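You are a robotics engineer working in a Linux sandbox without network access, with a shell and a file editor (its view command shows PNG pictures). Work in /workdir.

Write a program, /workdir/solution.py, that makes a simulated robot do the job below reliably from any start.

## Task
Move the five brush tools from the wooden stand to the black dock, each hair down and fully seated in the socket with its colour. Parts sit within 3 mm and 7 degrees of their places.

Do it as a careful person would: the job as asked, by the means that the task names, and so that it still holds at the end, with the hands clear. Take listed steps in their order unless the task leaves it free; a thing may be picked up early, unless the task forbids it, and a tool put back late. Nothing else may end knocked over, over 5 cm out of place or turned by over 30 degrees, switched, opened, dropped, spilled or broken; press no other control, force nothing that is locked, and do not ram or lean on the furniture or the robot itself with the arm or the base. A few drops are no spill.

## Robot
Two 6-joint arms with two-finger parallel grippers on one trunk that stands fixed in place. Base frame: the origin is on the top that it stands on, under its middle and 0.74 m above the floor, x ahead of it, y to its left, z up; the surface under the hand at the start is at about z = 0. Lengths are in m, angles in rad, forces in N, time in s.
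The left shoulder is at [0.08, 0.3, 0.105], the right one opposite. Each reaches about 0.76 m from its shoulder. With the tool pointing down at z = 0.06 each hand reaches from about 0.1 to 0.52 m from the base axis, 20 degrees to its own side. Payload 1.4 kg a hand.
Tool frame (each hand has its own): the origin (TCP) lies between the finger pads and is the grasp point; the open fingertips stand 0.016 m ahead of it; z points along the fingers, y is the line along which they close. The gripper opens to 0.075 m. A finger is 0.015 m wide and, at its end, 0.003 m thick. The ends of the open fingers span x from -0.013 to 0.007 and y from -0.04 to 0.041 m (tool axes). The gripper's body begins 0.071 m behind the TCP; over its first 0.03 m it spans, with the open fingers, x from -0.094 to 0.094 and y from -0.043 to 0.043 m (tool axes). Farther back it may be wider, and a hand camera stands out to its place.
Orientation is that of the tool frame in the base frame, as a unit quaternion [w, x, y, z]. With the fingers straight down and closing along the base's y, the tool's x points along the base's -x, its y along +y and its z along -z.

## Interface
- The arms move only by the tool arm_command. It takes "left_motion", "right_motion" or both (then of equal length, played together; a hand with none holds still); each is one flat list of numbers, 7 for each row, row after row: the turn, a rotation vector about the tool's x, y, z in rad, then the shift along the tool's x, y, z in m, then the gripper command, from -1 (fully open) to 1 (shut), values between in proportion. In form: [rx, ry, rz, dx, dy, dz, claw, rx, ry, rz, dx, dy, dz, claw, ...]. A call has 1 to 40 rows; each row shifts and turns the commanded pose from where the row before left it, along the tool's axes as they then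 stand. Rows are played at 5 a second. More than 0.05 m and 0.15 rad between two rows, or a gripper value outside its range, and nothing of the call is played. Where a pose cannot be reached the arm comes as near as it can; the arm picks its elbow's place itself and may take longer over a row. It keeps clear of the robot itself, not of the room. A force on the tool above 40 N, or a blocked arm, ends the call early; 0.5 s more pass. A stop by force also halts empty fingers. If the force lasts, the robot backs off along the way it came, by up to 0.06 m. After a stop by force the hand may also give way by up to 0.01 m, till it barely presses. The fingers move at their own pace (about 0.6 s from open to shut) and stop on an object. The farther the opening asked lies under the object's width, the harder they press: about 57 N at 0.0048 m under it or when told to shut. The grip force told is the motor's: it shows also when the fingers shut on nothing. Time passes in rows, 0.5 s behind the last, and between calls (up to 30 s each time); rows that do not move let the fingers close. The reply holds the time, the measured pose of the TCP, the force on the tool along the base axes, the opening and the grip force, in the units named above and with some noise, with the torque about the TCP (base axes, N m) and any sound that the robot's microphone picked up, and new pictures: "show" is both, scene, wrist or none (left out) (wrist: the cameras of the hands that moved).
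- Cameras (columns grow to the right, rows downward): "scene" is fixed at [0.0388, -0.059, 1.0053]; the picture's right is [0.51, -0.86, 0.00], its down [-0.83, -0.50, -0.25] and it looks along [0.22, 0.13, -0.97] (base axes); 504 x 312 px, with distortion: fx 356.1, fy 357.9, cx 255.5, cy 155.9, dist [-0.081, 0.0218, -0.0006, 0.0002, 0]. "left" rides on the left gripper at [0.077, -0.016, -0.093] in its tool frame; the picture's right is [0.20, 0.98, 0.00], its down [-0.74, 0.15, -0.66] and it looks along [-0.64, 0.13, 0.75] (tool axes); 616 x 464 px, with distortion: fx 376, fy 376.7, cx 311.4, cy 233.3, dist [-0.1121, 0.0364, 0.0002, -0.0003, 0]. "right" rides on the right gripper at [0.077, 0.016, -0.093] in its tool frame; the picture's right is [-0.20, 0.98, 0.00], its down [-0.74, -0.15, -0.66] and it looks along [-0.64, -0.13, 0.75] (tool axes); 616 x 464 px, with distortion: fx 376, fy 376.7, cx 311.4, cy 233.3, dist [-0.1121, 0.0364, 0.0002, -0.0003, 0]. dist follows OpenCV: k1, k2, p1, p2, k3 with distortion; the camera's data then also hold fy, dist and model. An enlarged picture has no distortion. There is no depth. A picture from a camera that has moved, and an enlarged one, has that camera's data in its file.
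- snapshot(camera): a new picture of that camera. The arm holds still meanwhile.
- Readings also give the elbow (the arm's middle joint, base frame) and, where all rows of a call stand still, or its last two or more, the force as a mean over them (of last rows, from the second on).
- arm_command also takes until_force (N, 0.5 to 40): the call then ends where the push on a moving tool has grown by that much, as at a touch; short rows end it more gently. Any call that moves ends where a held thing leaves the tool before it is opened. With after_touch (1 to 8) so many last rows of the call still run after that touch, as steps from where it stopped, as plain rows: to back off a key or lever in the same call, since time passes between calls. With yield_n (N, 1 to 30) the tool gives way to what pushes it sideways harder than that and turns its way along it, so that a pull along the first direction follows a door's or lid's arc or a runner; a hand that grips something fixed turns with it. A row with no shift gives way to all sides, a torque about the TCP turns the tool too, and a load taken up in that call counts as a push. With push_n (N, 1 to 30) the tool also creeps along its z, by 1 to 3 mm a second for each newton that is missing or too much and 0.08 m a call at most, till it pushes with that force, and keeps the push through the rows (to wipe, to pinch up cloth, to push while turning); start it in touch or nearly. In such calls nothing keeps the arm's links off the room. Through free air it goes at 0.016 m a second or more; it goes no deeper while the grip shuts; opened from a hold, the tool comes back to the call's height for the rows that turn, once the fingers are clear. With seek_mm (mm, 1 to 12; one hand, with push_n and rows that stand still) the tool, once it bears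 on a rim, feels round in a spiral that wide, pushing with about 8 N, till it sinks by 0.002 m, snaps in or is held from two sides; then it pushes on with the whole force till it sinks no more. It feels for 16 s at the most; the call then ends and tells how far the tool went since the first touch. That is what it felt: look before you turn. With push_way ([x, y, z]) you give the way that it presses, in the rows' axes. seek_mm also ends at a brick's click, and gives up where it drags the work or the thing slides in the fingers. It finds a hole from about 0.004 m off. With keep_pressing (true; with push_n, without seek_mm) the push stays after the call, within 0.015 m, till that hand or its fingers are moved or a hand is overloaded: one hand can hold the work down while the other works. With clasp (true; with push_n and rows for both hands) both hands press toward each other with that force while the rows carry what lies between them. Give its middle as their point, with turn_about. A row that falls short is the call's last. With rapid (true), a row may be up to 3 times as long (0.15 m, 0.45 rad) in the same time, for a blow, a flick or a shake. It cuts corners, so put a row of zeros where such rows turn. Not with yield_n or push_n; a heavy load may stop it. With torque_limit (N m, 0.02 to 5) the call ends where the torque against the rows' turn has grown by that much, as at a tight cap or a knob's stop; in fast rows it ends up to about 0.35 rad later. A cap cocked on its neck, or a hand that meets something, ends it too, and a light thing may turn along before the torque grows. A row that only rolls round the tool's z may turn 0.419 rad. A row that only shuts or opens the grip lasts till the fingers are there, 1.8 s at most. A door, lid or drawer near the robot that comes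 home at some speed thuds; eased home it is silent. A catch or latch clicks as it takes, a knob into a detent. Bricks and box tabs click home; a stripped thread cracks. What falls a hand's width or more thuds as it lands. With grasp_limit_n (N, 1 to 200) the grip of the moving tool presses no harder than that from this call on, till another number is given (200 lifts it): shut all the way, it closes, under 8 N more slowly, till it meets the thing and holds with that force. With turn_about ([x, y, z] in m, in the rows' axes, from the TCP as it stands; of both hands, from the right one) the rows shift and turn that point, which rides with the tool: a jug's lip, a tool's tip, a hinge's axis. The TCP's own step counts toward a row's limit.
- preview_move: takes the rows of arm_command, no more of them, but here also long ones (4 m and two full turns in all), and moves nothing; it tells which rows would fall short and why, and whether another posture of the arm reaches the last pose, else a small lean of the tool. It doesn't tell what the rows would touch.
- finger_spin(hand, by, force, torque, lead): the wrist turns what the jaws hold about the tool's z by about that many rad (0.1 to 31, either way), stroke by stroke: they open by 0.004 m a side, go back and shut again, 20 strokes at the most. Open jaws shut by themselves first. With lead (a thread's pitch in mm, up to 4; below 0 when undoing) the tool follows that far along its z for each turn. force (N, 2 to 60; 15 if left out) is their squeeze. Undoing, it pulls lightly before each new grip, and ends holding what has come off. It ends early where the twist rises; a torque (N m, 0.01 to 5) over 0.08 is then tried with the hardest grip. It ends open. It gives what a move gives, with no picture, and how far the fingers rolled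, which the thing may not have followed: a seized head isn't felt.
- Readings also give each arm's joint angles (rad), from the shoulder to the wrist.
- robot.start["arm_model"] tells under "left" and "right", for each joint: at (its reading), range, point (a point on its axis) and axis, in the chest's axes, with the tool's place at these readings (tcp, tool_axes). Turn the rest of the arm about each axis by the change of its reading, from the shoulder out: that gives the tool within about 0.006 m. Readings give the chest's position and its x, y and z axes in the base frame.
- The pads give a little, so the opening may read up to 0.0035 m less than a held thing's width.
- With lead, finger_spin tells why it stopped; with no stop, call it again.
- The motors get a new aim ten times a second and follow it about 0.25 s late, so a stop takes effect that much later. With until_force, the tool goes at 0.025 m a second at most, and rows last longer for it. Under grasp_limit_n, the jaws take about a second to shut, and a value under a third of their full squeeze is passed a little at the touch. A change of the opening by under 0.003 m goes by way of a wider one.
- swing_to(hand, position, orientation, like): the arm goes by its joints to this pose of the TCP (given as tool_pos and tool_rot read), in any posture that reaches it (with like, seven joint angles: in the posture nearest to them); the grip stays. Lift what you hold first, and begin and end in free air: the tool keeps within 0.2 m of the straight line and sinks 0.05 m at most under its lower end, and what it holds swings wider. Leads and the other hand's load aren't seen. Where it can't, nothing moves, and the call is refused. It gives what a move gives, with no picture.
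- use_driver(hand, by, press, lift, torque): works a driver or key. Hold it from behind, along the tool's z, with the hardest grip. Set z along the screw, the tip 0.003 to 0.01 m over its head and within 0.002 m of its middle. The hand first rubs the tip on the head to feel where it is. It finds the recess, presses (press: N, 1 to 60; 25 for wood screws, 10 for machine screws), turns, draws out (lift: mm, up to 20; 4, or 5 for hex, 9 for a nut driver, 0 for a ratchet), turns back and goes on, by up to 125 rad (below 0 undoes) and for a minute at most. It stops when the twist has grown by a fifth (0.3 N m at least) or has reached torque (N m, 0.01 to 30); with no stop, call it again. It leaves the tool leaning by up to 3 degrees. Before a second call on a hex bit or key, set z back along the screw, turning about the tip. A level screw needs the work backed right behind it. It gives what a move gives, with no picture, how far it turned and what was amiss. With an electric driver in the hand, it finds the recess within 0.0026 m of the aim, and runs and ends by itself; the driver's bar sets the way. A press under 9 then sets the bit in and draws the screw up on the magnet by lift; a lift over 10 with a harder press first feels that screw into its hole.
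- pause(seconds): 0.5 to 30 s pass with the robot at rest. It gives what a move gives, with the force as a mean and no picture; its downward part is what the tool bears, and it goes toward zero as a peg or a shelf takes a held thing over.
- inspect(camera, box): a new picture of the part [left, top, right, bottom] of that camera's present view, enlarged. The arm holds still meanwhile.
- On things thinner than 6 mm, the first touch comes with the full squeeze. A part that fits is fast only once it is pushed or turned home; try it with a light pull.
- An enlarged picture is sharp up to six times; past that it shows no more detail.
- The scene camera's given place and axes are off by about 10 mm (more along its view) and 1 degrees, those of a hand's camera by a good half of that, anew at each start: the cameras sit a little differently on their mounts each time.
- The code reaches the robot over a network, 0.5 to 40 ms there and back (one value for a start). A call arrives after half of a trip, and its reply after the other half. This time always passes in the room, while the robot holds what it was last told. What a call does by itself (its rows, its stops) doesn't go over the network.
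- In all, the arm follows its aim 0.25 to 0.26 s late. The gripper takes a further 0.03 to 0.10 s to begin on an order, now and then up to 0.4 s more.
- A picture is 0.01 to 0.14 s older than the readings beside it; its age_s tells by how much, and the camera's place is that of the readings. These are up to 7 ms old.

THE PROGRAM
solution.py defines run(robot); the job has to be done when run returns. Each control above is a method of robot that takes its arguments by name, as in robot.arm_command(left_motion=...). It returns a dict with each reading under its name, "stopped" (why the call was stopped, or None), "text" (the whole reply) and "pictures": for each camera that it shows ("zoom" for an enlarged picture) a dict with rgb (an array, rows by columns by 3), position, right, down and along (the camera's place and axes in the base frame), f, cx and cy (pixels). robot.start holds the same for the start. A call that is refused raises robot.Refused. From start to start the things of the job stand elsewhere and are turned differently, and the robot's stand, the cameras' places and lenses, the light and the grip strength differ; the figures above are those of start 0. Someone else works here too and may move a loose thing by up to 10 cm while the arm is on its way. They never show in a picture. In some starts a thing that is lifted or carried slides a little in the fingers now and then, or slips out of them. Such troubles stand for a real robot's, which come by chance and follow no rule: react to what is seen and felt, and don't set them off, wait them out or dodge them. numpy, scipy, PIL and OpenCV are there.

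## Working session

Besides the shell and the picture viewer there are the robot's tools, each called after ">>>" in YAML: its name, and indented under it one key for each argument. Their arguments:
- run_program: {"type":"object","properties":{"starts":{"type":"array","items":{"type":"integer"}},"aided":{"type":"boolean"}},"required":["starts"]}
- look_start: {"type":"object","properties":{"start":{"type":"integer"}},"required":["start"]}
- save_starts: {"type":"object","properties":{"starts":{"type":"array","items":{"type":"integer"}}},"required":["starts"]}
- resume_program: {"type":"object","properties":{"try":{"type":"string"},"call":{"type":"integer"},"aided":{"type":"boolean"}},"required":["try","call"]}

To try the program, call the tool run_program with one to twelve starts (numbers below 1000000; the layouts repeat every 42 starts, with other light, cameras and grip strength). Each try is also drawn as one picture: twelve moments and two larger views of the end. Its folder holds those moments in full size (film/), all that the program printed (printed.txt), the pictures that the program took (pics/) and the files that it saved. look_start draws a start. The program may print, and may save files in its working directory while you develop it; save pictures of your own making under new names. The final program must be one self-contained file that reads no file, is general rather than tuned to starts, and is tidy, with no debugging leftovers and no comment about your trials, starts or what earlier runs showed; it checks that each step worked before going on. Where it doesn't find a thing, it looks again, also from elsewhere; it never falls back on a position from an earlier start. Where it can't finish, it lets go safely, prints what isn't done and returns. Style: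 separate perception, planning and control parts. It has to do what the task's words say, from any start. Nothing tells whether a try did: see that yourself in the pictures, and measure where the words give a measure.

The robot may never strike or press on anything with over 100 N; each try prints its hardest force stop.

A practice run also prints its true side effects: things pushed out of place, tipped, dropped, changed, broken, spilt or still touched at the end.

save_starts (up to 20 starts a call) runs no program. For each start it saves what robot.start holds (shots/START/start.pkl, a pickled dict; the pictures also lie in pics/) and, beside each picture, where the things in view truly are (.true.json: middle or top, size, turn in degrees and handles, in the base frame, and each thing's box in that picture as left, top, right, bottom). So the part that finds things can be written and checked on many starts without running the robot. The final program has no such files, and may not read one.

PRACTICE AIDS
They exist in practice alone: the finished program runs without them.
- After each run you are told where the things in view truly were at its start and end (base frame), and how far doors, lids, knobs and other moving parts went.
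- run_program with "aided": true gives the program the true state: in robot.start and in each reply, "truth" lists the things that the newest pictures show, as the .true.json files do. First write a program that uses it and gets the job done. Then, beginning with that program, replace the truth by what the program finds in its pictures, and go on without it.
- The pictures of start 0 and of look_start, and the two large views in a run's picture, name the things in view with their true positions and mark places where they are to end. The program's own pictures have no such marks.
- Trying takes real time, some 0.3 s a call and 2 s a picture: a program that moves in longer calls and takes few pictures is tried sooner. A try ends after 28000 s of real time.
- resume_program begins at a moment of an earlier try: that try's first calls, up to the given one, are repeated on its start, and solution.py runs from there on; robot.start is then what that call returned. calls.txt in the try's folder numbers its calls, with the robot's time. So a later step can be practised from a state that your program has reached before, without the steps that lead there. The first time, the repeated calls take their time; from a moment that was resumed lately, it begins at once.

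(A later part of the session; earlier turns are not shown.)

```bash
cd /workdir; cat src/j_job.py src/e_world.py
```

```text
# ---------------------------------------------------------------- control: the job

MOST_STEPS = 80
MOST_SETBACKS = 10  # in a row
MOST_EFFORTS = 15  # to recover one brush
PATIENCE = 5  # efforts after which the other brushes go first; a fruitless search counts as many


class Job:
    """Takes the brushes one by one to their sockets, planning anew after every move and every setback."""

    def __init__(self, robot):
        self.arms = {side: Arm(robot, side) for side in MOUNTS}
        self.world = World({side: arm.kinematics for side, arm in self.arms.items()})
        self.lookout = Lookout(robot, self.arms, self.world)
        self.barred, self.stance = [], None
        self.efforts = dict.fromkeys(COLOURS, 0)
        self.setbacks, self.checked = 0, False

    def planner(self):
        return Planner(self.world, {side: arm.mount for side, arm in self.arms.items()}, self.barred)

    def grasp(self, arm, colour, block, grip):
        """Lowers the open fingers around a block and shuts them on it."""
        arm.approach(over_seat(arm.kinematics, block, grip, 0.0), 0.001)
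        self.world.unproven.add(colour)
        arm.take_hold(colour, block, grip_width(grip_across(grip)))
        del self.world.seats[colour]

    def come_to(self, arm, colour, grip):
        """Brings the open hand close over a brush in its seat. Returns the brush's pose as seen from there."""
        seat = self.world.seats[colour]
        self.stance = seat[:2], arm.side, grip_across(grip)
        arm.set_opening(grip_width(grip_across(grip)) + 2 * GRIP_ROOM)
        arm.travel(before_seat(arm.kinematics, self.world.seat_pose(seat), grip, 0.06))
        block = self.lookout.sight_block(arm, colour)
        height = min(0.08, arm.pose[2, 3] - TOP - GRIP_HEIGHT)
        above, around = (over_seat(arm.kinematics, block, grip, step) for step in (height, 0.025))
        arm.follow([above])
        arm.approach(around, 0.002)
        return self.lookout.sight_block(arm, colour)

    def over(self, arm, seat, height, shift=(0, 0)):
        """The tool's pose for the brush in the hand over a seat, or shifted from there along the seat's axes."""
        pose = over_seat(arm.kinematics, self.world.seat_pose(seat) @ frame(place=(*shift, 0)), inverse(arm.load), height)
        if pose is None:
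            raise Setback(f"the {seat.fixture} is out of reach")
        return pose

    def thread(self, arm, seat):
        """Brings the brush's hair and shaft down through the opening. Where they meet the rim, it tries beside."""
        neighbours = self.world.boxes(seat.fixture)
        arm.travel(before_seat(arm.kinematics, self.world.seat_pose(seat), inverse(arm.load), HOVER + 0.004, neighbours))
        for shift in ((0, 0), (0, 0), (0, 0.003), (0, -0.003), (0.005, 0), (-0.005, 0)):
            self.lookout.sight(arm, seat.fixture)
            arm.rise(HOVER - 0.003)
            way = [self.over(arm, seat, height, share * np.array(shift))
                   for height, share in ((HOVER - 0.003, 1), (0.06, 1), (0.045, 1), (0.03, 0), (ENTRY, 0))]
            arm.follow(way[:1])
            arm.settle(way[0], arm.tip, 0.0015)
            if arm.feel_along(way[1:]):
                return
            arm.rise(HOVER)
        raise Setback(f"the {arm.colour} brush does not find the opening")

    def push_home(self, arm, seat):
        """Lowers the tenon into the opening. Where it meets the rim, it tries a little ahead and behind."""
        for shift in (0, 0, 0.0025, -0.0025, 0):
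            if arm.height < ENTRY - 0.003:
                arm.rise(ENTRY + 0.002)
            self.lookout.sight(arm, seat.fixture)
            pose = self.over(arm, seat, ENTRY)
            arm.settle(shifted(pose, shift * heading_of(pose)), moved(arm.load, (0, 0, -TENON[2])))
            arm.play(straight(arm.command, raised(arm.command, -ENTRY - 0.002), 0.004), until_force=TOUCH)
            if arm.height < 0.002:
                break
            if arm.height > ENTRY:
                raise Setback("something is in the hand's way")

    def leave_seated(self, arm, seat):
        """Pushes the brush home, lets go and looks at it; if it stands askew, it is gripped and seated again."""
        colour = arm.colour
        for _ in range(3):
            self.push_home(arm, seat)
            grip, self.world.seats[colour] = inverse(arm.load), seat
            arm.let_go(arm.opening + 2 * GRIP_ROOM)
            arm.rise(0.03)
            block = self.lookout.sight_block(arm, colour)
            if colour not in self.world.unproven:
                return
            self.grasp(arm, colour, block, grip)
        raise Setback(f"the {colour} brush does not stay seated")

    def place(self, arm, seat):
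        self.stance = seat[:2], arm.side, grip_across(inverse(arm.load))
        self.thread(arm, seat)
        self.leave_seated(arm, seat)

    def carry(self, move):
        self.checked, arm = False, self.lookout.take(move.side)
        self.grasp(arm, move.colour, self.come_to(arm, move.colour, move.grip), move.grip)
        arm.rise(HOVER)
        self.place(arm, move.target)

    def prove(self, colour, planner):
        """Looks closely at a brush that has got into its socket unseen, and seats it anew if it needs that."""
        self.efforts[colour] += 3
        if move := planner.visit(colour):
            arm = self.lookout.take(move.side)
            block = self.come_to(arm, colour, move.grip)
            if colour in self.world.unproven:
                self.grasp(arm, colour, block, move.grip)
                self.leave_seated(arm, move.target)

    def gather(self, arm, colour, hold, way_out):
        """Picks up a brush that lies about. If its head is hidden, the fingers are given more room."""
        brush, seen = self.world.loose[colour], False
        arm.travel(backed(brush @ hold.grip, APPROACH))
        for distance in (0.035, 0.0):
            sighted = self.lookout.sight_loose(arm, colour, brush)
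            if sighted is not None:
                brush, seen = sighted, True
            arm.set_opening(hold.width + (2 if seen else 4) * GRIP_ROOM)
            arm.approach(backed(brush @ hold.grip, distance), 0.0015)
        arm.take_hold(colour, brush, hold.width)
        del self.world.loose[colour]
        if not arm.feel_along(straight(arm.pose, shifted(arm.pose, way_out)), TUG):
            raise Setback(f"the {colour} brush is caught on something")
        arm.retreat()

    def recover(self, colour, planner):
        """Searches for a brush that is in no seat and picks it up, if a hand can get at it."""
        self.efforts[colour] += 1
        self.world.unproven.add(colour)
        if self.lookout.find_loose(colour):
            rescue, brush = Rescue(planner, colour), self.world.loose[colour]
            for side, hold in rescue.choices(brush, self.efforts[colour]):
                arm = self.lookout.take(side)
                arm.work_fingers(hold.width + 3 * GRIP_ROOM)
                if arm.can_come(brush @ hold.grip, APPROACH):
                    self.checked, self.stance = False, rescue.stance(side, hold)
                    self.gather(arm, colour, hold, rescue.way_out(brush, hold))
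                    return
        self.efforts[colour] += PATIENCE

    def lay_down(self, arm, planner):
        """Lays the brush in the hand on a clear part of the table."""
        brush = Rescue(planner, arm.colour).clearing(arm.side, Hold("as held", inverse(arm.load), arm.opening, 0.0))
        if brush is None:
            raise Setback(f"there is no room for the {arm.colour} brush")
        pose = raised(brush @ inverse(arm.load), -0.006)
        if not arm.head_for(pose) and arm.pose[2, 3] > pose[2, 3] + 0.01:
            if math.dist(arm.pose[:2, 3], pose[:2, 3]) > 0.04:
                raise Setback("something is in the hand's way")
            arm.feel_along(straight(arm.pose, pose))
        self.world.loose[arm.colour] = brush
        arm.let_go(arm.opening + 3 * GRIP_ROOM)
        arm.retreat()

    def set_down(self, arm, planner):
        """Puts the brush in the hand into the best seat that its grip allows, else or after many setbacks on the table."""
        seat = planner.refuge(arm.colour, arm.side, inverse(arm.load), -0.01)[1]
        if seat is None or self.setbacks >= MOST_SETBACKS / 2:
            self.lay_down(arm, planner)
        else:
            self.place(arm, seat)

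    def step(self):
        """Does what is next to do. Returns False if nothing is left that can be done."""
        for fixture in sorted(self.lookout.unsure, reverse=True):
            self.lookout.survey(fixture)
        planner = self.planner()
        holding = [side for side, arm in self.arms.items() if arm.load is not None]
        hopeful = [colour for colour in COLOURS if self.efforts[colour] < MOST_EFFORTS]
        lost = [colour for colour in hopeful if colour in self.lookout.missing()]
        fallen = [colour for colour in lost if colour in self.world.loose and self.efforts[colour] < PATIENCE]
        doubtful = [colour for colour in hopeful if colour in self.world.unproven and self.world.is_home(colour)]
        if holding:
            self.set_down(self.lookout.take(holding[0]), planner)
        elif fallen:
            self.recover(fallen[0], planner)
        elif move := planner.next_move():
            self.carry(move)
        elif not self.checked:
            self.checked = True
            self.lookout.unsure.update(("dock", "stand") if self.lookout.missing() else ("dock",))
        elif lost:
            self.recover(lost[0], planner)
        elif doubtful:
            self.prove(doubtful[0], planner)
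        else:
            return False
        return True

    def take_back(self, setback):
        """Notes a setback and takes the hands up and out of whatever they are at."""
        print(f"Trying again: {setback}")
        self.barred.append(self.stance)
        if isinstance(setback, Slip):
            self.world.loose[setback.colour] = frame(place=(*setback.place[:2], 0))
        if isinstance(setback, (Slip, Bump)):
            self.lookout.unsure.update(("dock", "stand"))
        for arm in self.arms.values():
            with contextlib.suppress(Setback):
                arm.retreat()

    def finish(self):
        """Empties the hands, takes them clear and tells how far the job got."""
        for side, arm in self.arms.items():
            with contextlib.suppress(Setback):
                if arm.load is not None:
                    self.lay_down(self.lookout.take(side), self.planner())
        for arm in self.arms.values():
            with contextlib.suppress(Setback):
                arm.park()
        left = [colour for colour in COLOURS if colour in self.world.unproven or not self.world.is_home(colour)]
        print(f"Not seated in the dock: {', '.join(left)}" if left else "All five brushes are seated in their sockets.")

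    def work(self):
        for _ in range(MOST_STEPS):
            try:
                if self.setbacks == MOST_SETBACKS or not self.step():
                    break
                self.setbacks = 0
            except Setback as setback:
                self.setbacks += 1
                self.take_back(setback)
        self.finish()


def run(robot):
    Job(robot).work()
# ---------------------------------------------------------------- perception: what is known of the world

Seat = namedtuple("Seat", "fixture index yaw")


class World:
    """Where the stand, the dock and the brushes are.

    A Kalman filter over all sightings estimates the two fixtures' places (x, y, yaw) together with
    the errors of the arms' readings.
    """

    PARTS = {"left": slice(0, 12), "right": slice(12, 24), "stand": slice(24, 27), "dock": slice(27, 30)}
    ARM_SPREAD = [0.012, 0.015, 0.015, 0.05, 0.03, 0.04, 0.006, 0.012, 0.002, 0.012, 0.003, 0.004]
    PLACE_SPREAD = [0.03, 0.03, 0.1]
    PLAY = covariance_of(0.007, 0.007, 0.007, 0.0016, 0.0016, 0.0016)  # what the arms' errors leave unexplained
    CREEP = covariance_of(0.0005, 0.0005, 0.003)  # how far the loose stand may shift between two sightings
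    SURPRISE = 25

    def __init__(self, kinematics):
        self.kinematics = kinematics
        self.covariance = covariance_of(*self.ARM_SPREAD * 2, *self.PLACE_SPREAD * 2)
        self.state = np.zeros(len(self.covariance))
        self.labels = ["paint"] * len(COLOURS)
        self.seats = {}
        self.loose = {}  # the poses, as far as they are known, of brushes that lie about
        self.unproven = set()  # brushes that no close look has shown to be fully seated since they were gripped
        self.found = set()

    def pose(self, fixture, state=None):
        x, y, yaw = (self.state if state is None else state)[self.PARTS[fixture]]
        return upright((x, y, TOP), yaw)

    def seat_pose(self, seat):
        return self.pose(seat.fixture) @ upright(OPENINGS[seat.fixture][seat.index], seat.yaw)

    def goal(self, colour):
        return Seat("dock", self.labels.index(colour), 0.0)

    def is_home(self, colour):
        return colour in self.seats and self.seats[colour][:2] == self.goal(colour)[:2]

    def colours_in(self, fixture):
        return [colour for colour, seat in self.seats.items() if seat.fixture == fixture]

    def shape(self, fixture, without=None):
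        """The fixture with the brushes in it, in its own frame."""
        shape = stand_shape() if fixture == "stand" else dock_shape(self.labels)
        for colour, seat in self.seats.items():
            if seat.fixture == fixture and colour != without:
                shape += block_shape(colour).placed(upright(OPENINGS[fixture][seat.index], seat.yaw))
        for opening in OPENINGS[fixture] if fixture == "stand" and fixture not in self.found else ():
            shape += unknown_block_shape().placed(frame(place=opening))
        return shape

    def boxes(self, fixture, without=None):
        """What of a fixture and its brushes may hide other things."""
        boxes = self.shape(fixture, without).boxes if fixture in self.found else []
        return [box.placed(self.pose(fixture)) for box in boxes]

    def loose_boxes(self, without=None):
        return [box.placed(pose) for colour, pose in self.loose.items() if colour != without
                for box in brush_shape(colour).boxes]

    def robot_boxes(self):
        """The robot's pole, and its arms' feet and shoulders."""
        boxes = [Box(None, (0.1, 0.1, 1.2), (0, 0, 0))]
        for x, y, _ in (kinematics.base for kinematics in self.kinematics.values()):
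            boxes += [Box(None, (0.095, 0.235, 0.11), (x, y, 0)), Box(None, (0.1, 0.1, 0.44), (x, y, 0), 0.05),
                      Box(None, (0.146, 0.146, 0.112), (x, y, 0.105), 0.056)]
        return boxes

    def solids(self):
        """The fixtures as if they were solid, and the brushes in them."""
        boxes = [Box(None, (*size, TOP), (0, 0, -TOP / 2), pose=self.pose(fixture))
                 for fixture, size in (("stand", STAND), ("dock", DOCK))]
        return boxes + [self.room_of(seat) for seat in self.seats.values()]

    def room_of(self, seat):
        """What a brush takes up above its seat."""
        return Box(None, (*BLOCK[:2], KNOB_TOP), (0, 0, KNOB_TOP / 2), pose=self.seat_pose(seat))

    def label_boxes(self, colour):
        socket = self.seat_pose(self.goal(colour))
        return [Box(None, (*LABEL, DOCK_PLATE), (0, side * (DOCK[1] - LABEL[1]) / 2, -DOCK_PLATE / 2), pose=socket)
                for side in (-1, 1)]

    def put(self, fixture, pose):
        """Forgets where the fixture was and takes it to be near this pose."""
        part = self.PARTS[fixture]
        self.found.add(fixture)
        self.state[part] = pose[0, 3], pose[1, 3], yaw_of(pose)
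        self.covariance[part, :] = self.covariance[:, part] = 0
        self.covariance[part, part] = covariance_of(*self.PLACE_SPREAD)

    def tool_from(self, side, joints, fixture, state):
        """The pose of a tool in a fixture's frame."""
        return inverse(self.pose(fixture, state)) @ self.kinematics[side].true_pose(joints, state[self.PARTS[side]])

    def slopes(self, *sighting):
        tool = self.tool_from(*sighting, self.state)
        trials = self.state + 1e-5 * np.eye(len(self.state))
        return np.array([offset(tool, self.tool_from(*sighting, trial)) for trial in trials]).T / 1e-5

    def doubt(self, *sighting):
        """The covariance, in tool axes, of where an arm at its joint readings should see a fixture."""
        slopes = self.slopes(*sighting)
        return slopes @ self.covariance @ slopes.T + self.PLAY

    def take_in(self, side, joints, fixture, seen):
        """Learns from the fixture's pose as seen in tool axes. Returns the tool's pose that this tells."""
        sighting, loose = (side, joints, fixture), self.PARTS["stand"]
        error = offset(self.tool_from(*sighting, self.state), inverse(seen))
        if fixture == "stand" and error @ np.linalg.solve(self.doubt(*sighting), error) > self.SURPRISE:
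            self.put("stand", self.kinematics[side].true_pose(joints) @ seen)
            error = offset(self.tool_from(*sighting, self.state), inverse(seen))
        slopes = self.slopes(*sighting)
        gain = self.covariance @ slopes.T @ np.linalg.inv(self.doubt(*sighting))
        self.state += gain @ error
        self.covariance -= gain @ slopes @ self.covariance
        self.covariance[loose, loose] += self.CREEP
        for arm, kinematics in self.kinematics.items():
            kinematics.calibrate(self.state[self.PARTS[arm]].copy())
        return self.pose(fixture) @ inverse(seen)
```

```bash
cd /workdir; cat src/g_paths.py src/h_arm.py
```

```text
# ---------------------------------------------------------------- planning: ways through the air

CLEAR_HEIGHT = TOP + KNOB_TOP + 0.022
POLE_ROOM = 0.05
SHOULDER_ROOM = 0.06  # for the hand's camera, from the arm's upright axis
FINGERTIPS = np.array([0, 0, 0.016])


def straight(start, end, step=0.02, turn=0.08):
    """Poses along the straight way from start to end, without start."""
    distance, angle = gap(start, end)
    count = max(1, math.ceil(distance / step), math.ceil(angle / turn))
    change = offset(start, end)
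    return [nudged(start, change * (index + 1) / count) for index in range(count)]


def by_joints(kinematics, start, end):
    """Poses from start to end with all joints turning evenly, close enough together to be rows."""
    one, other = kinematics.solve(start), kinematics.solve(end)
    for count in itertools.count(1):
        poses = [start, *(kinematics.pose_at(one + (other - one) * index / count) for index in range(1, count)), end]
        if all(np.less(gap(*pair), (0.04, 0.13)).all() for pair in zip(poses, poses[1:])):
            return poses[1:]


def evasion(kinematics, pose, middles, radii):
    """The shift that takes the hand's spheres over all things, and away from the robot's pole and its own shoulder."""
    x, y, z = moved(pose, middles).T
    up = (CLEAR_HEIGHT - 0.008 + radii - z).max()
    ahead = (POLE_ROOM - 0.4 * np.abs(y) + radii - x).max()
    out = SHOULDER_ROOM - math.dist((x[0], y[0]), kinematics.base[:2])
    return np.maximum((ahead, 0, up), 0) + max(out, 0) * rotation([0, 0, kinematics.bearing(pose[:3, 3])])[:, 0]


def air_way(kinematics, start, end, tip, middles, radii):
    """Tool poses that take the tip up, straight across and down, as far as that keeps the spheres clear.

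    The tip and the spheres' middles are points in tool axes; the first sphere is the camera.
    """
    ends = [moved(pose, tip) for pose in (start, end)]
    joints = [kinematics.joints_for(pose) for pose in (start, end)]
    count = max(1, math.ceil(np.linalg.norm(ends[1] - ends[0]) / 0.036), math.ceil(gap(start, end)[1] / 0.12))
    way = []
    for share in np.linspace(0, 1, count + 1):
        point = ends[0] + share * (ends[1] - ends[0])
        between = kinematics.true_pose(joints[0] + share * (joints[1] - joints[0]))
        rot = rotation([0, 0, kinematics.bearing(point) - kinematics.bearing(moved(between, tip))]) @ between[:3, :3]
        point[2] = max(point[2], CLEAR_HEIGHT)
        point += evasion(kinematics, frame(rot, point - rot @ tip), middles, radii)
        for _ in range(4):
            pose = kinematics.within_reach(frame(rot, point - rot @ tip), point, 1.0, 0.03)
            if pose is None:
                lifts = np.linspace(evasion(kinematics, between, middles, radii)[2], 0, 6)
                pose = raised(between, next((lift for lift in lifts if kinematics.margin(raised(between, lift)) > 0.01), 0))
                break
            shift = evasion(kinematics, pose, middles, radii)
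            if np.linalg.norm(shift) < 0.002:
                break
            point += shift
        way.append(pose)
    return way + [end]


def before_seat(kinematics, seat_pose, grip, height, neighbours=()):
    """A pose above a seat and, if reach and neighbours allow, so far back that the hand's camera has it in view."""
    tool = seat_pose @ grip
    height = max(height, CLEAR_HEIGHT + 0.005 - moved(tool, LEFT_MOUNT[:3, 3])[2])
    for distance in (0.055, 0.04, 0.025, 0.01):
        spot = shifted(seat_pose, -distance * heading_of(tool))
        pose = over_seat(kinematics, spot, grip, height)
        if pose is not None and all(box.distance(raised(spot, 0.03)[:3, 3]) > 0.02 for box in neighbours):
            return pose
    return over_seat(kinematics, seat_pose, grip, height)


def park_pose(kinematics):
    """A pose beside the arm's own base, clear of the work."""
    bearing = 0.75 * np.sign(kinematics.base[1])
    x, y = kinematics.base[:2] + 0.19 * np.array([math.cos(bearing), math.sin(bearing)])
    return hand_pose((x, y, 0.25), bearing, 0.45)


def viewpoints(kinematics, view, points, tip, others):
    """Tool poses from which the hand's camera sees the points well: the best, then the best from other sides.

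    view is a picture of that camera in tool axes; others are boxes that may hide the points.
    """
    middle, room = points.mean(axis=0), 0.17
    low, high = kinematics.low + room, kinematics.high - room
    yaw = kinematics.zero[0] + kinematics.signs[0] * kinematics.bearing(middle)
    low[:5] = yaw - 1.0, low[1], 1.0, high[3] - 0.5, kinematics.zero[4] - 0.65
    high[[0, 1, 4]] = yaw + 1.0, 0.5, kinematics.zero[4] + 0.65
    joints = np.random.default_rng(0).uniform(low, high, (120000, 6))
    poses = kinematics.true_pose(joints)
    tips, cameras, wrists = poses @ np.r_[tip, 1], poses @ view.pose, poses @ np.r_[kinematics.wrist_in_tool, 1]
    yaws = kinematics.signs[0] * (joints[:, 0] - kinematics.zero[0])
    ahead = (wrists[:, 0] - kinematics.base[0]) * np.cos(yaws) + (wrists[:, 1] - kinematics.base[1]) * np.sin(yaws)
    usable = (np.minimum(tips[:, 2], cameras[:, 2, 3]) > CLEAR_HEIGHT + 0.025) & (cameras[:, 2, 2] < -0.4)
    usable &= (ahead > 0.08) & (kinematics.wrist_room(*wrists[:, :2].T) > 0.04)
    for x, y in (tips[:, :2].T, cameras[:, :2, 3].T):
        usable &= (0.08 < x) & (x < np.clip(middle[0] + 0.03, 0.28, CLEAR_TO + 0.04)) & (np.hypot(x, y) > 0.15)
    if not usable.any():
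        return
    poses, eyes = poses[usable][:30000], cameras[usable][:30000, None, :3, 3]
    free = cv2.distanceTransform(np.pad(1 - view.hidden[1:-1, 1:-1], 1), cv2.DIST_L2, 3)
    framed = ramp(sampled(free, view.project((points - poses[:, None, :3, 3]) @ poses[:, :3, :3])), 0, 40)
    for box in others:
        framed *= box.entry(eyes, points) > 1
    rays = points - eyes
    lengths = np.linalg.norm(rays, axis=2)
    scores = (framed * ramp(-rays[..., 2] / lengths, -0.2, 0.85) * ramp(lengths, 1.6, 0.28)).mean(axis=1)
    while scores.any():
        pose = poses[scores.argmax()]
        yield pose
        scores[(poses[:, :3, :3] * pose[:3, :3]).sum(axis=(1, 2)) > 1 + 2 * math.cos(0.9)] = 0


def half_table(kinematics):
    """Points all over the part of the table that lies before an arm, at the fixtures' height."""
    side = np.sign(kinematics.base[1])
    return np.array([(x, side * y, TOP) for x in np.linspace(0.12, 0.46, 8) for y in np.linspace(-0.08, 0.42, 11)])


def fixture_points(fixture, pose):
    length, width = STAND if fixture == "stand" else DOCK
    return moved(pose, [(x * length, y * width, 0.015) for x in np.linspace(-0.5, 0.5, 5) for y in (-0.5, 0, 0.5)])


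def looks_around(place, half):
    """The points of a square around a place, once with each choice of viewpoint."""
    steps = np.linspace(-half, half, 4)
    points = np.array([(place[0] + x, place[1] + y, place[2]) for x in steps for y in steps])
    return [(points, choice) for choice in range(3)]


def looks_over_table(place):
    """Looks that cover the table at the height of a place, beginning there and going outward."""
    middles = sorted(itertools.product((0.17, 0.42), (-0.36, -0.12, 0.12, 0.36), place[2:]),
                     key=lambda middle: math.dist(middle, place))
    wide = [look for middle in middles for look in looks_around(middle, 0.11)]
    return looks_around(place, 0.06) + sorted(wide, key=lambda look: look[1])


def side_of(points):
    return "left" if points[:, 1].mean() > 0 else "right"
# ---------------------------------------------------------------- control: one arm

TOUCH = 15.0  # the force at which a gentle move ends
TUG = 30.0  # the same when the hand draws back


class Setback(Exception):
    """A step did not work out, so the world has to be looked at and planned for anew."""


class Bump(Setback):
    """A quick move was stopped, so the arm may have shifted something."""


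class Slip(Setback):
    """A brush has left the fingers at some place."""

    def __init__(self, colour, place):
        super().__init__(f"the {colour} brush has slipped out of the fingers")
        self.colour, self.place = colour, place


class Arm:
    """Moves one arm. Its methods take and give true poses, as far as the cameras have told them."""

    def __init__(self, robot, side):
        self.robot, self.side, self.reply = robot, side, robot.start
        self.kinematics = Kinematics(robot.start["arm_model"][side], np.array(robot.start["chest position"]))
        self.mount, self.mount_share = MOUNTS[side], 0.0
        self.gains = colour_gains(robot.start["pictures"][side]["rgb"])
        self.command, self.claw = self.read_pose, -1.0
        self.correction = np.eye(4)
        self.colour = self.load = None  # the brush in the hand, and its pose in tool axes
        self.span = 0.0  # the opening with which it was taken
        self.parked = False

    def reading(self, name):
        return self.reply[f"{self.side}_{name}"]

    @property
    def read_pose(self):
        w, x, y, z = self.reading("tool_rot")
        return frame(Rotation.from_quat([x, y, z, w]).as_matrix(), self.reading("tool_pos"))

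    @property
    def joints(self):
        return self.kinematics.solve(self.read_pose)

    @property
    def pose(self):
        return self.correction @ self.kinematics.true_pose(self.joints)

    @property
    def opening(self):
        return self.reading("opening")

    @property
    def tip(self):
        """The point of the hand or its brush that reaches farthest down, in tool axes."""
        return FINGERTIPS if self.load is None else moved(self.load, (0, 0, -BRUSH_DROP))

    @property
    def height(self):
        """How high the block in the hand is over the fixtures."""
        return (self.pose @ self.load)[2, 3] - TOP

    def spheres(self):
        """Middles (tool axes) and radii of spheres that cover the hand and its brush: the head if it hangs, else all of it."""
        middles, radii = hand_spheres(self.mount, max(self.opening, FULL_OPENING * (1 - self.claw) / 2))
        if self.load is None:
            return middles, radii
        radius = 0.03 if can_seat(inverse(self.load)) else 0.07
        return np.vstack([middles, moved(self.load, BLOCK_MIDDLE)]), np.append(radii, radius)

    def aim(self, pose):
        """The command that brings the tool to a true pose; at the end of the arm's reach it leans a little."""
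        if pose is not None:
            pose = inverse(self.correction) @ pose
            pose = self.kinematics.within_reach(pose, pose[:3, 3], 0.045, 0.012)
        if pose is None:
            raise Setback("a pose is out of reach")
        return self.kinematics.pose_at(self.kinematics.joints_for(pose))

    def motion(self, commands):
        """The argument that makes rows of up to 40 commands."""
        steps = map(offset, [self.command, *commands], commands)
        return {f"{self.side}_motion": [float(value) for step in steps for value in (*step, self.claw)]}

    def send(self, commands, **options):
        """Plays up to 40 commands. Returns why the arm stopped early, or None."""
        try:
            self.reply = self.robot.arm_command(**self.motion(commands), **options)
        except self.robot.Refused as refusal:
            return str(refusal)
        self.command = commands[-1]
        return self.reply["stopped"] or ("the arm cannot go that way" if "out of reach" in self.reply["text"] else None)

    def lags(self, distance, angle):
        return np.greater(gap(self.command, self.read_pose), (distance, angle)).any()

    def play(self, commands, **options):
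        """Plays the commands, and eases off if something holds the arm up. Returns why it stopped early, or None."""
        self.parked, stopped = False, None
        while commands and not stopped:
            stopped, commands = self.send(commands[:40], **options), commands[40:]
            if not stopped and self.lags(0.02, 0.13):
                self.send(straight(self.command, self.read_pose)[:40])
                stopped = "the arm is held up"
        if stopped:
            self.command = self.read_pose
        if self.load is not None and self.opening < 0.75 * self.span:
            slip = Slip(self.colour, self.pose[:3, 3])
            self.let_go(self.span)
            raise slip
        return stopped

    def commands(self, poses):
        """Commands, close enough together to be rows, that lead through true poses."""
        commands = [self.command]
        for pose in poses:
            commands += by_joints(self.kinematics, commands[-1], self.aim(pose))
        return commands[1:]

    def follow(self, poses):
        stopped = self.play(self.commands(poses))
        if stopped:
            raise Bump(stopped)

    def feel_along(self, poses, force=TOUCH):
        """Goes gently through the poses until it touches something. Returns whether it went all the way."""
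        return not self.play(self.commands(poses), until_force=force)

    def way_to(self, pose):
        """Poses that lead to a pose over all things."""
        start, self.correction = self.pose, np.eye(4)
        self.aim(pose)
        return air_way(self.kinematics, start, pose, self.tip, *self.spheres())

    def can_come(self, pose, distance):
        """Whether the robot would let the hand come up to a pose along its fingers, from that far away."""
        try:
            way = self.way_to(backed(pose, distance)) + [backed(pose, step) for step in np.linspace(distance / 2, -0.002, 7)]
            return "fall short" not in self.robot.preview_move(**self.motion([self.aim(step) for step in way]))["text"]
        except (Setback, self.robot.Refused):
            return False

    def head_for(self, pose):
        """Goes to the pose by a way over all things, gently where that comes low. Returns whether nothing was touched."""
        way, (middles, radii) = self.way_to(pose), self.spheres()
        lowest = [min(moved(step, self.tip)[2], (moved(step, middles)[:, 2] - radii).min()) for step in way]
        high = next((index for index, height in enumerate(lowest) if height < TOP + 0.008), len(way))
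        self.follow(way[:high])
        return self.feel_along(way[high:])

    def travel(self, pose):
        if not self.head_for(pose):
            raise Setback("something is in the hand's way")
        if self.lags(0.008, 0.05):
            self.command = self.read_pose

    def way_up(self, height):
        """Poses that lead straight up until the brush in the hand, or one that it might hold, is so high over the fixtures."""
        brush = frame(place=self.pose[:3, 3] - (0, 0, GRIP_HEIGHT)) if self.load is None else self.pose @ self.load
        grip, now = inverse(brush) @ self.pose, brush[2, 3] - TOP
        heights = np.linspace(now, height, 3 + int((height - now) / 0.015))[1:] if now < height - 0.002 else ()
        poses = (over_seat(self.kinematics, raised(brush, -now), grip, step) for step in heights)
        return list(itertools.takewhile(lambda pose: pose is not None, poses))

    def rise(self, height):
        self.follow(self.way_up(height))

    def retreat(self):
        """Goes gently up and out of whatever the hand is at; where that way is barred, back along its fingers first."""
        height = 0.06 if self.load is None else HOVER
        if not self.feel_along(self.way_up(height), TUG):
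            self.feel_along(straight(self.pose, backed(self.pose, 0.05)), TUG)
            self.feel_along(self.way_up(height), TUG)

    def settle(self, pose, point=(0, 0, 0), tolerance=0.0007):
        """Works off what friction leaves between the tool and the pose, judged at a point in tool axes."""
        aim = self.aim(pose)
        for _ in range(5):
            miss = (moved(self.pose, point) - moved(pose, point)) * (1, 1, 0.5)
            if np.linalg.norm(miss) < tolerance and gap(self.pose, pose)[1] < 0.015 or self.lags(0.011, 0.08):
                return
            if self.play(straight(self.command, nudged(self.command, 0.7 * offset(self.read_pose, aim)))):
                return

    def approach(self, pose, tolerance):
        """Goes gently straight to the pose and makes sure that it has got there."""
        free_lag = gap(self.command, self.read_pose)[0]
        if self.feel_along(straight(self.pose, pose)):
            self.settle(pose, tolerance=tolerance)
        if self.lags(max(0.007, free_lag + 0.004), 0.05):
            self.play(straight(self.command, self.read_pose))
        if gap(self.pose, pose)[0] > 0.006:
            raise Setback("something is in the hand's way")

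    def set_opening(self, opening):
        """Sets the opening for the moves to come."""
        self.claw = float(np.clip(1 - 2 * opening / FULL_OPENING, -1, 1))

    def work_fingers(self, opening):
        self.set_opening(opening)
        self.play([self.command] * 3)

    def take_hold(self, colour, brush, most):
        """Shuts the fingers on a brush, which is at most so wide between them."""
        grip = inverse(brush) @ self.pose
        load, across = inverse(grip), grip_across(grip)
        axes, width = (np.eye(3)[1 - across], grip_width(across)) if on_block(grip) else ((1, 1, 0), SHAFT)
        self.work_fingers(0)
        if not width - 0.004 < self.opening < max(most, WIDEST_TUFT) + 0.002:
            self.work_fingers(max(most, self.opening) + 2 * GRIP_ROOM)
            raise Setback(f"the {colour} brush is not in the fingers")
        self.colour, self.span = colour, self.opening
        self.load = squared(load, grip[:3, 1] * axes) if self.opening < width + 0.002 else load

    def let_go(self, opening):
        """Stops pressing on whatever the hand touches and opens the fingers."""
        self.colour = self.load = None
        self.play([self.read_pose])
        self.work_fingers(opening)

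    def park(self):
        if not self.parked:
            self.travel(park_pose(self.kinematics))
            self.parked = True

    def view(self):
        """A picture in tool axes that tells what the fingers and their brush hide."""
        view = hand_picture(self.robot.start["pictures"][self.side], np.eye(4), self.mount, self.opening)
        for box in () if self.load is None else brush_shape(self.colour).placed(self.load).boxes:
            view.hide(box.corners())
        return view

    def picture(self):
        data = self.robot.snapshot(camera=self.side)["pictures"][self.side]
        data = {**data, "rgb": data["rgb"] * self.gains}
        if self.opening > FULL_OPENING - 0.002 and self.mount_share < 0.93:
            fit = locate_mount(data, MOUNTS[self.side], self.opening)
            if fit.share > self.mount_share:
                self.mount, self.mount_share = fit.pose, fit.share
        return hand_picture(data, self.pose, self.mount, self.opening)
```

```bash
cd /workdir; cat src/i_lookout.py src/d_lost.py; cat dev/plantest.py; ls runs/064_start6039 runs/064_start6039/film; tail -30 runs/064_start6039/calls.txt | cut -c1-200
```

```text
# ---------------------------------------------------------------- control: looking

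OTHER = {"left": "right", "right": "left", "stand": "dock", "dock": "stand"}
LEAST_SCORE = 0.2
SURE_FIXTURE = 0.56
SURE_BLOCK = 0.4
LEAST_EDGES = 40
FAR_SLID = (0.013, 0.3)  # a shift or turn in the fingers that calls for a new plan
LIKELY_LOOSE = 0.94
SURE_LOOSE = 1.02
MOST_EXAMINED = 12


class Lookout:
    """Points the cameras at things and keeps the world up to date."""

    def __init__(self, robot, arms, world):
        self.robot, self.arms, self.world = robot, arms, world
        self.unsure = {"dock", "stand"}

    def take(self, side):
        """The arm of that side, with the other one out of its way."""
        self.arms[OTHER[side]].park()
        return self.arms[side]

    def missing(self):
        held = [arm.colour for arm in self.arms.values()]
        return [colour for colour in COLOURS if colour not in self.world.seats and colour not in held]

    def look_at(self, side, points, choice, others=()):
        """A picture of the points from the best viewpoint, or from one of the next best; None if there is none."""
        arm = self.arms[side]
        pose = next(itertools.islice(viewpoints(arm.kinematics, arm.view(), points, arm.tip, others), choice, None), None)
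        if pose is None:
            return None
        if arm.load is None:
            arm.set_opening(FULL_OPENING)
        self.take(side).travel(pose)
        return arm.picture()

    def obstacles(self, arm, fixture):
        """What may hide parts of a fixture from a hand's camera."""
        held = [] if arm.load is None else brush_shape(arm.colour).placed(arm.pose @ arm.load).boxes
        return held + self.world.boxes(OTHER[fixture]) + self.world.loose_boxes()

    def take_in(self, arm, picture, fixture, fit):
        """Updates the world and the arm's pose by a sighting, and moves the picture's camera to match."""
        tool = self.world.take_in(arm.side, arm.joints, fixture, inverse(arm.pose) @ fit.pose)
        arm.correction = tool @ inverse(arm.pose) @ arm.correction
        picture.pose = tool @ arm.mount

    def sight(self, arm, fixture):
        """Looks at a fixture whose place is about known, and at the brush in the hand."""
        picture, world = arm.picture(), self.world
        if arm.load is not None:
            before = arm.pose @ arm.load
            brush = locate_held(picture, arm.colour, arm.pose, before, world.boxes(fixture))
            arm.load = inverse(arm.pose) @ brush
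            if np.greater(gap(before, brush), FAR_SLID).any():
                raise Setback(f"the {arm.colour} brush has slid far in the fingers")
        shape, guess, others = world.shape(fixture), world.pose(fixture), self.obstacles(arm, fixture)
        if len(expected_edges(picture, shape.placed(guess), others).points) < LEAST_EDGES:
            return picture
        fit = locate_fixture(picture, shape, guess, others, world.doubt(arm.side, arm.joints, fixture), arm.pose)
        if not is_sure(fit, SURE_FIXTURE):
            self.unsure.add(fixture)
            raise Setback(f"the {fixture} is not where it was")
        self.take_in(arm, picture, fixture, fit)
        return picture

    def sight_block(self, arm, colour):
        """The pose of a brush that the hand is close to and that should be in its seat."""
        world, seat = self.world, self.world.seats[colour]
        doubt = ASKEW if colour in world.unproven else SEATED
        picture = self.sight(arm, seat.fixture)
        fit = locate_block(picture, colour, world.seat_pose(seat), world.boxes(seat.fixture, colour), doubt)
        if not is_sure(fit, SURE_BLOCK):
            self.unsure.add(seat.fixture)
            raise Setback(f"the {colour} brush is not where it was")
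        if seat.fixture == "stand":
            world.seats[colour] = seat._replace(yaw=yaw_of(inverse(world.pose("stand")) @ fit.pose))
        if fit.pose[2, 3] - TOP < 0.002 and lean_of(fit.pose) < 0.06:
            world.unproven.discard(colour)
        return fit.pose

    def search(self, picture, fixture):
        """Where on the table a picture shows the fixture, or None."""
        if picture is None:
            return None
        if fixture in self.world.found:
            yaws = yaw_of(self.world.pose(fixture)) + np.radians(np.arange(-80, 80, 2))
        else:
            yaws = np.radians(np.arange(-180, 180 if fixture == "stand" else 0, 2))
        score, pose = search_table(picture, self.world.shape(fixture), yaws)
        return pose if score > LEAST_SCORE else None

    def overviews(self, sides):
        """Pictures of the table: of each half, then from the scene camera, then of one part after the other."""
        for side in sides:
            yield self.look_at(side, half_table(self.arms[side].kinematics), 0)
        for arm in self.arms.values():
            arm.park()
        data = self.robot.snapshot(camera="scene")["pictures"]["scene"]
        yield Picture({**data, "rgb": data["rgb"] * colour_gains(data["rgb"])})
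        for points, choice in looks_over_table((CLEAR_TO, 0, TOP)):
            yield self.look_at(side_of(points), points, choice)

    def clues(self, fixture):
        """Places where the fixture may be: where it was, then where views over the whole table show it.

        Each comes with whether it is exact, as the known place of the screwed-down dock is.
        """
        sides = ["left", "right"]
        if fixture in self.world.found:
            yield self.world.pose(fixture), fixture == "dock"
        elif OTHER[fixture] in self.world.found and self.world.pose(OTHER[fixture])[1, 3] > 0:
            sides.reverse()
        for picture in self.overviews(sides):
            pose = self.search(picture, fixture)
            if pose is not None:
                yield pose, False

    def survey(self, fixture):
        """Finds a fixture and the brushes in it. A brush that shows from no side counts as missing."""
        world = self.world
        colours = world.colours_in(fixture) + self.missing()
        expected = set(colours if fixture == "stand" else world.colours_in(fixture))
        for guess, exact in self.clues(fixture):
            readings = []
            for choice in range(3):
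                points = fixture_points(fixture, guess)
                picture = self.look_at(side_of(points), points, choice)
                guess = guess if exact else self.search(picture, fixture)
                if picture is None or guess is None:
                    break
                blocks = self.read(self.arms[side_of(points)], picture, fixture, guess, colours)
                readings += [] if blocks is None else [blocks]
                if readings and expected <= set().union(*readings):
                    break
            if readings:
                world.seats = {colour: seat for colour, seat in world.seats.items() if seat.fixture != fixture}
                world.seats.update({colour: Seat(fixture, *place) for blocks in readings for colour, place in blocks.items()})
                world.loose = {colour: pose for colour, pose in world.loose.items() if colour not in world.seats}
                self.unsure.discard(fixture)
                return
        raise Setback(f"the {fixture} is not to be found")

    def read(self, arm, picture, fixture, guess, colours):
        """Takes in the fixture that a picture shows near the guess. Returns its brushes, or None if it is unclear."""
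        world, others = self.world, self.obstacles(arm, fixture)
        pose, labels = locate_fixture(picture, world.shape(fixture), guess, others).pose, world.labels
        if fixture == "dock" and fixture not in world.found:
            labels = read_labels(picture, pose, others)
            if labels is None:
                return None
        bare = stand_shape() if fixture == "stand" else dock_shape(labels)
        fit, blocks = read_fixture(picture, fixture, bare, pose, colours, others)
        if not is_sure(fit, SURE_FIXTURE):
            return None
        world.labels = labels
        if fixture not in world.found:
            world.put(fixture, fit.pose)
        self.take_in(arm, picture, fixture, fit)
        return blocks

    def patches(self, colour, points, choice):
        """Looks at the points, and gives the score, brush pose and patch of all that may be the brush, best first."""
        others = self.world.boxes("stand") + self.world.boxes("dock")
        picture = self.look_at(side_of(points), points, choice, others)
        patches = [patch for version in (() if picture is None else lightings(picture, colour))
                   for patch in patches_in(version, colour, self.world.label_boxes(colour), others)]
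        return sorted(((*fit_brush([patch]), patch) for patch in patches), key=lambda option: -option[0])

    def examine(self, colour, first, place):
        """The pose of the brush that a patch belongs to, told by looks from other sides; None if it is no brush."""
        patches, score, pose = [first], 0.0, None
        for look in looks_around(place, 0.04):
            patches += [patch for own, _, patch in self.patches(colour, *look) if own > 0.85 and may_be_one([*patches, patch])][:1]
            if len(patches) > 1:
                score, pose = fit_brush(patches)
            if len(patches) > 2 and score > SURE_LOOSE:
                break
        return pose if score > (SURE_LOOSE if len(patches) < 3 else LIKELY_LOOSE) else None

    def find_loose(self, colour):
        """Searches the table for a brush, beginning where it was last. Returns whether it was found."""
        (x, y), examined = self.world.loose.get(colour, self.world.pose("stand"))[:2, 3], []
        for look in looks_over_table((x, y, 0.02)):
            for score, guess, patch in self.patches(colour, *look):
                place = moved(guess, HEAD_MIDDLE)
                if score > LIKELY_LOOSE and len(examined) < MOST_EXAMINED and all(patch.miss(old) > 0.025 for old in examined):
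                    examined.append(place)
                    pose = self.examine(colour, patch, place)
                    if pose is not None:
                        self.world.loose[colour] = pose
                        return True
        return False

    def sight_loose(self, arm, colour, guess):
        """The pose of a loose brush that the hand is close to; None if its head is hidden from here."""
        picture, others = arm.picture(), self.world.boxes("stand") + self.world.boxes("dock")
        if len(expected_edges(picture, head_shape(colour).placed(guess), others).points) < LEAST_EDGES / 2:
            return None
        fit = locate_loose(picture, colour, guess, others)
        if not is_sure(fit, SURE_BLOCK):
            raise Setback(f"the {colour} brush does not lie where it seemed to")
        return fit.pose
# ---------------------------------------------------------------- perception: finding a loose brush

HEAD_MIDDLE = np.array([0, 0, 0.014])


class Patch:
    """A patch of one colour in a picture, which may be the head of a brush."""

    HEAD = [Box(None, 2 * box.half, box.pose[:3, 3], 0.001) for box in head_shape("any").boxes]

    def __init__(self, picture, mask, others):
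        self.picture, self.others = picture, others
        left, top, width, height = cv2.boundingRect(np.uint8(mask))
        middle, side = np.array([left + width / 2, top + height / 2]), 0.75 * max(width, height)
        pixels = middle + side * np.array(list(itertools.product(np.linspace(-1, 1, 22), repeat=2)))
        pixels = pixels[picture.shows(pixels)]
        self.rays, self.filled = picture.rays(pixels), sampled(np.float32(mask), pixels[None])[0]
        self.ray = picture.rays(np.argwhere(mask).mean(axis=0)[None, ::-1])[0]
        self.depths = np.min([box.entry(picture.eye, picture.eye + self.rays) for box in others], axis=0)

    def at_height(self, heights):
        return self.picture.eye + np.multiply.outer((heights - self.picture.eye[2]) / self.ray[2], self.ray)

    def miss(self, point):
        """How far the patch's ray passes from a point."""
        return np.linalg.norm(np.cross(point - self.picture.eye, self.ray))

    def head_entry(self, rots, middles, points):
        eyes, points = ((places - middles[:, None]) @ rots + HEAD_MIDDLE for places in (self.picture.eye, points))
        return np.minimum(*(box.entry(eyes, points) for box in self.HEAD))

    def thin_parts(self, rots, middles):
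        """How clearly the shaft and the knob of each brush stand out where they are not hidden."""
        eye = self.picture.eye
        heights = np.r_[np.linspace(-0.05, -0.018, 6), 0.037, 0.039] - HEAD_MIDDLE[2]
        points = middles[:, None] + heights[:, None] * rots[:, None, :, 2]
        across = np.cross(rots[:, :, 2], middles - eye)[:, None]
        across = across / np.linalg.norm(across, axis=2, keepdims=True) * np.where(heights > 0, KNOB * 1.3, SHAFT)[:, None]
        on, left, right = (sampled(self.picture.rgb, self.picture.project(points + side * across)) for side in (0, -1, 1))
        contrast = np.minimum(np.linalg.norm(on - left, axis=2), np.linalg.norm(on - right, axis=2))
        entry = np.min([self.head_entry(rots, middles, points), *(box.entry(eye, points) for box in self.others)], axis=0)
        shown = self.picture.shows(self.picture.project(points)) & (entry > 1)
        return np.where(shown, ramp(contrast, 0.03, 0.15), 0.35).mean(axis=1)

    def scores(self, rots, middles):
        """How well brushes that are turned so and have their heads about there explain the patch."""
        eye = self.picture.eye
        covered = self.head_entry(rots, middles, eye + self.rays) < self.depths
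        shifts = np.average(self.rays, 0, self.filled) - covered @ self.rays / np.maximum(covered.sum(axis=1, keepdims=True), 1)
        shifts = np.clip(shifts * np.linalg.norm(middles - eye, axis=1, keepdims=True), -0.008, 0.008)
        covered = self.head_entry(rots, middles + shifts, eye + self.rays) < self.depths
        overlap = covered @ self.filled / np.maximum(covered, self.filled).sum(axis=1)
        return overlap + 0.2 * self.thin_parts(rots, middles + shifts) - (shifts ** 2).sum(axis=1) / 0.03 ** 2


def crossing(patches):
    """The point that lies nearest to the rays of all patches."""
    across = [np.eye(3) - np.outer(patch.ray, patch.ray) for patch in patches]
    return np.linalg.solve(sum(across), sum(part @ patch.picture.eye for part, patch in zip(across, patches)))


def may_be_one(patches):
    """Whether patches seen from different sides may show the same thing on or over the table."""
    if np.ptp([patch.ray for patch in patches], axis=0).max() < 0.15:
        return False
    point = crossing(patches)
    return -0.01 < point[2] < 0.17 and all(patch.miss(point) < 0.012 for patch in patches)


def oddness(rots, middles):
    """What speaks against poses of a brush: hair in the table, a slant on it, or hair up on a fixture."""
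    slopes, heights = rots[:, 2, 2], middles[:, 2]
    sunk = np.maximum((BRUSH_DROP + HEAD_MIDDLE[2]) * slopes - heights - 0.005, 0)
    return 10 * sunk + 0.04 * ramp(np.abs(slopes), 0.03, 0.2) * (heights < 0.035) + 0.1 * ramp(slopes, -0.1, -0.4) * (heights > 0.05)


def laid_flat(brush, sight):
    """The brush lying flat on the table or a fixture if it nearly does, which may shift it along the line of sight."""
    axis, middle = np.abs(brush[2, :2]).argmax(), moved(brush, BLOCK_MIDDLE)
    up, height = brush[:3, axis] * np.sign(brush[2, axis]), wrapped(middle[2] - BLOCK[axis] / 2, TOP)
    if up[2] < 0.96 or abs(height) > 0.02:
        return brush
    return shifted(turned(brush, Rotation.align_vectors([(0, 0, 1)], [up])[0].as_rotvec(), middle), -sight * height / sight[2])


def fit_brush(patches):
    """The score and the pose of the brush that best explains patches seen from one side or from several."""
    random, rots = np.random.default_rng(0), Rotation.random(1500, 0).as_matrix()
    middles = np.tile(crossing(patches), (1500, 1)) if patches[1:] else patches[0].at_height(np.linspace(0.014, 0.13, 1500))
    for share in (1.0, 0.7, 0.5, 0.3, 0.15, 0.1):
        scores = np.mean([patch.scores(rots, middles) for patch in patches], axis=0) - oddness(rots, middles)
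        best = np.argsort(-scores)[:round(50 * share)].repeat(round(9 / share))
        pose = frame(rots[best[0]], middles[best[0]] - rots[best[0]] @ HEAD_MIDDLE)
        steps = random.normal(size=(len(best), 6)) * np.repeat((0.15, 0.003), 3) * share
        rots, middles = Rotation.from_rotvec(steps[:, :3]).as_matrix() @ rots[best], middles[best] + steps[:, 3:]
    return scores.max(), laid_flat(pose, sum(patch.ray for patch in patches))


def opened(mask):
    """The mask without its specks and slivers."""
    return cv2.morphologyEx(np.uint8(mask), cv2.MORPH_OPEN, np.ones((3, 3)))


def lightings(picture, colour):
    """The picture as it is and, for the white brush, as if that lay in the shade."""
    return [picture, picture.in_shade()] if colour == "white" else [picture]


def patches_in(picture, colour, labels, others):
    """The patches of a colour that have about the size of a brush's head. Labels are boxes to pass over."""
    _, parts = cv2.connectedComponents(opened(picture.maps[colour] > 0.5))
    picture = picture.copy()
    for box in labels:
        picture.hide(box.corners())
    parts *= opened((parts > 0) & (picture.hidden == 0))
    patches = []
    for index in np.flatnonzero(np.bincount(parts.ravel())[1:] > 150) + 1:
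        patch = Patch(picture, parts == index, others)
        distance = (picture.eye[2] - BLOCK[1] / 2) / max(1e-3, -patch.ray[2])
        if distance < 0.7 and 0.022 < math.sqrt((parts == index).sum()) * distance / picture.focal[0] < 0.12:
            patches.append(patch)
    return patches


def locate_loose(picture, colour, guess, others):
    """A loose brush close to the camera. One that lies flat has little room to be tilted or raised."""
    tilt, height = (0.03, 0.003) if abs(guess[2, 2]) < 0.04 else (0.12, 0.008)
    doubt = covariance_of(tilt, tilt, 0.1, 0.007, 0.007, height)
    shape, pivot = head_shape(colour), frame(place=moved(guess, BLOCK_MIDDLE))
    fits = [locate_fixture(version, shape, guess, others, doubt, pivot) for version in lightings(picture, colour)]
    return max(fits, key=lambda fit: fit.share)
from P import *
s=pickle.load(open('/workdir/shots/0/start.pkl','rb'))
D=pickle.load(open('/workdir/tmp/dock0.pkl','rb'))
def truth(i): return {x['name'].split()[0]:x for f in glob.glob(f'/workdir/shots/{i}/pics/*.true.json') for x in json.load(open(f))['things']}
def world_of(i,shift=(0,0,0)):
    K={a:Kinematics(s['arm_model'][a],np.array(s['chest position'])) for a in('left','right')}
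    for k in K.values(): k.calibrate(np.r_[np.radians([0,0,-0.5,-2,0,0]),np.zeros(6)])
    d=truth(i);w=World(K);w.labels=list(COLOURS);t=d['drying']
    w.put('stand',upright([t['centre'][0]+shift[0],t['centre'][1]+shift[1],0],np.radians(t['yaw'])+shift[2]));w.put('dock',upright([D[i][1],D[i][2],0],-math.pi/2))
    for k,(c,y) in enumerate(zip(['yellow','red','green','white','blue'],[35,80,60,-20,-50])): w.seats[c]=Seat('stand',k,np.radians(y))
    return w,d
def leaf_dist(d,pts):
    l=d['leaflet'];p=moved(inverse(upright([*l['centre'][:2],0],np.radians(l['yaw']))),pts)
    n=np.array([0.265,0.0965]);n/=np.linalg.norm(n);a=(np.abs(p[:,1])-0.0965)*n[0]+p[:,2]*n[1];b=np.abs(p[:,0])-0.21
    return np.hypot(np.maximum(np.maximum(a,p[:,2]-0.265),0),np.maximum(b,0))
if __name__=='__main__':
  for i in range(int(sys.argv[1]),int(sys.argv[2])):
    w,d=world_of(i);out=[];t0=time.time();near=9
    for _ in range(15):
        m=Planner(w,MOUNTS,[]).next_move()
        if m is None: break
        src=w.seats[m.colour]
        for se in(src,m.target):
            mid,r=hand_spheres(MOUNTS[m.side],0.05);near=min(near,(leaf_dist(d,moved(w.seat_pose(se)@m.grip,mid))-r).min())
        w.seats[m.colour]=m.target;out.append('%s%s%d%s%s'%(m.colour[0],m.side[0].upper(),round(np.degrees(math.acos(-m.grip[2,2]))),'|-'[grip_across(m.grip)],'' if w.is_home(m.colour) else '@turn' if m.target[:2]==src[:2] else '>'+m.target.fixture[0]+str(m.target.index)))
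    print(i,'OK' if all(map(w.is_home,COLOURS)) else 'FAIL',len(out),' '.join(out),'leaf %.3f'%near,'%.0fs'%(time.time()-t0),flush=True)
runs/064_start6039:
calls.txt
film
film.png
pics
printed.txt
solution.py

runs/064_start6039/film:
00_0s.png
01_28s.png
02_52s.png
03_78s.png
04_97s.png
05_115s.png
06_139s.png
07_168s.png
08_211s.png
09_274s.png
10_337s.png
11_392s.png
157 308.3 s arm_command
158 308.3 s snapshot
159 318.6 s arm_command
160 318.6 s snapshot
161 320.2 s arm_command
162 320.2 s snapshot
163 325.6 s arm_command
164 329.1 s arm_command
165 329.1 s snapshot
166 333.9 s arm_command
167 333.9 s snapshot
168 337.2 s arm_command
169 337.3 s snapshot
170 342.5 s arm_command
171 342.5 s snapshot
172 351.1 s arm_command
173 351.1 s snapshot
174 357.8 s arm_command
175 357.9 s preview_move
176 362.8 s arm_command
177 362.8 s snapshot
178 366.2 s arm_command
179 366.2 s snapshot
180 371.6 s arm_command
181 371.6 s snapshot
182 380.1 s arm_command
183 380.2 s snapshot
184 386.6 s arm_command
185 386.6 s preview_move
186 391.7 s arm_command
```

>>> save_starts:
  starts: [6038,6039]

```text
shots/6038: start.pkl, pics/000_scene.true.json, pics/000_right.true.json, pics/000_left.true.json
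shots/6039: start.pkl, pics/000_scene.true.json, pics/000_right.true.json, pics/000_left.true.json
```

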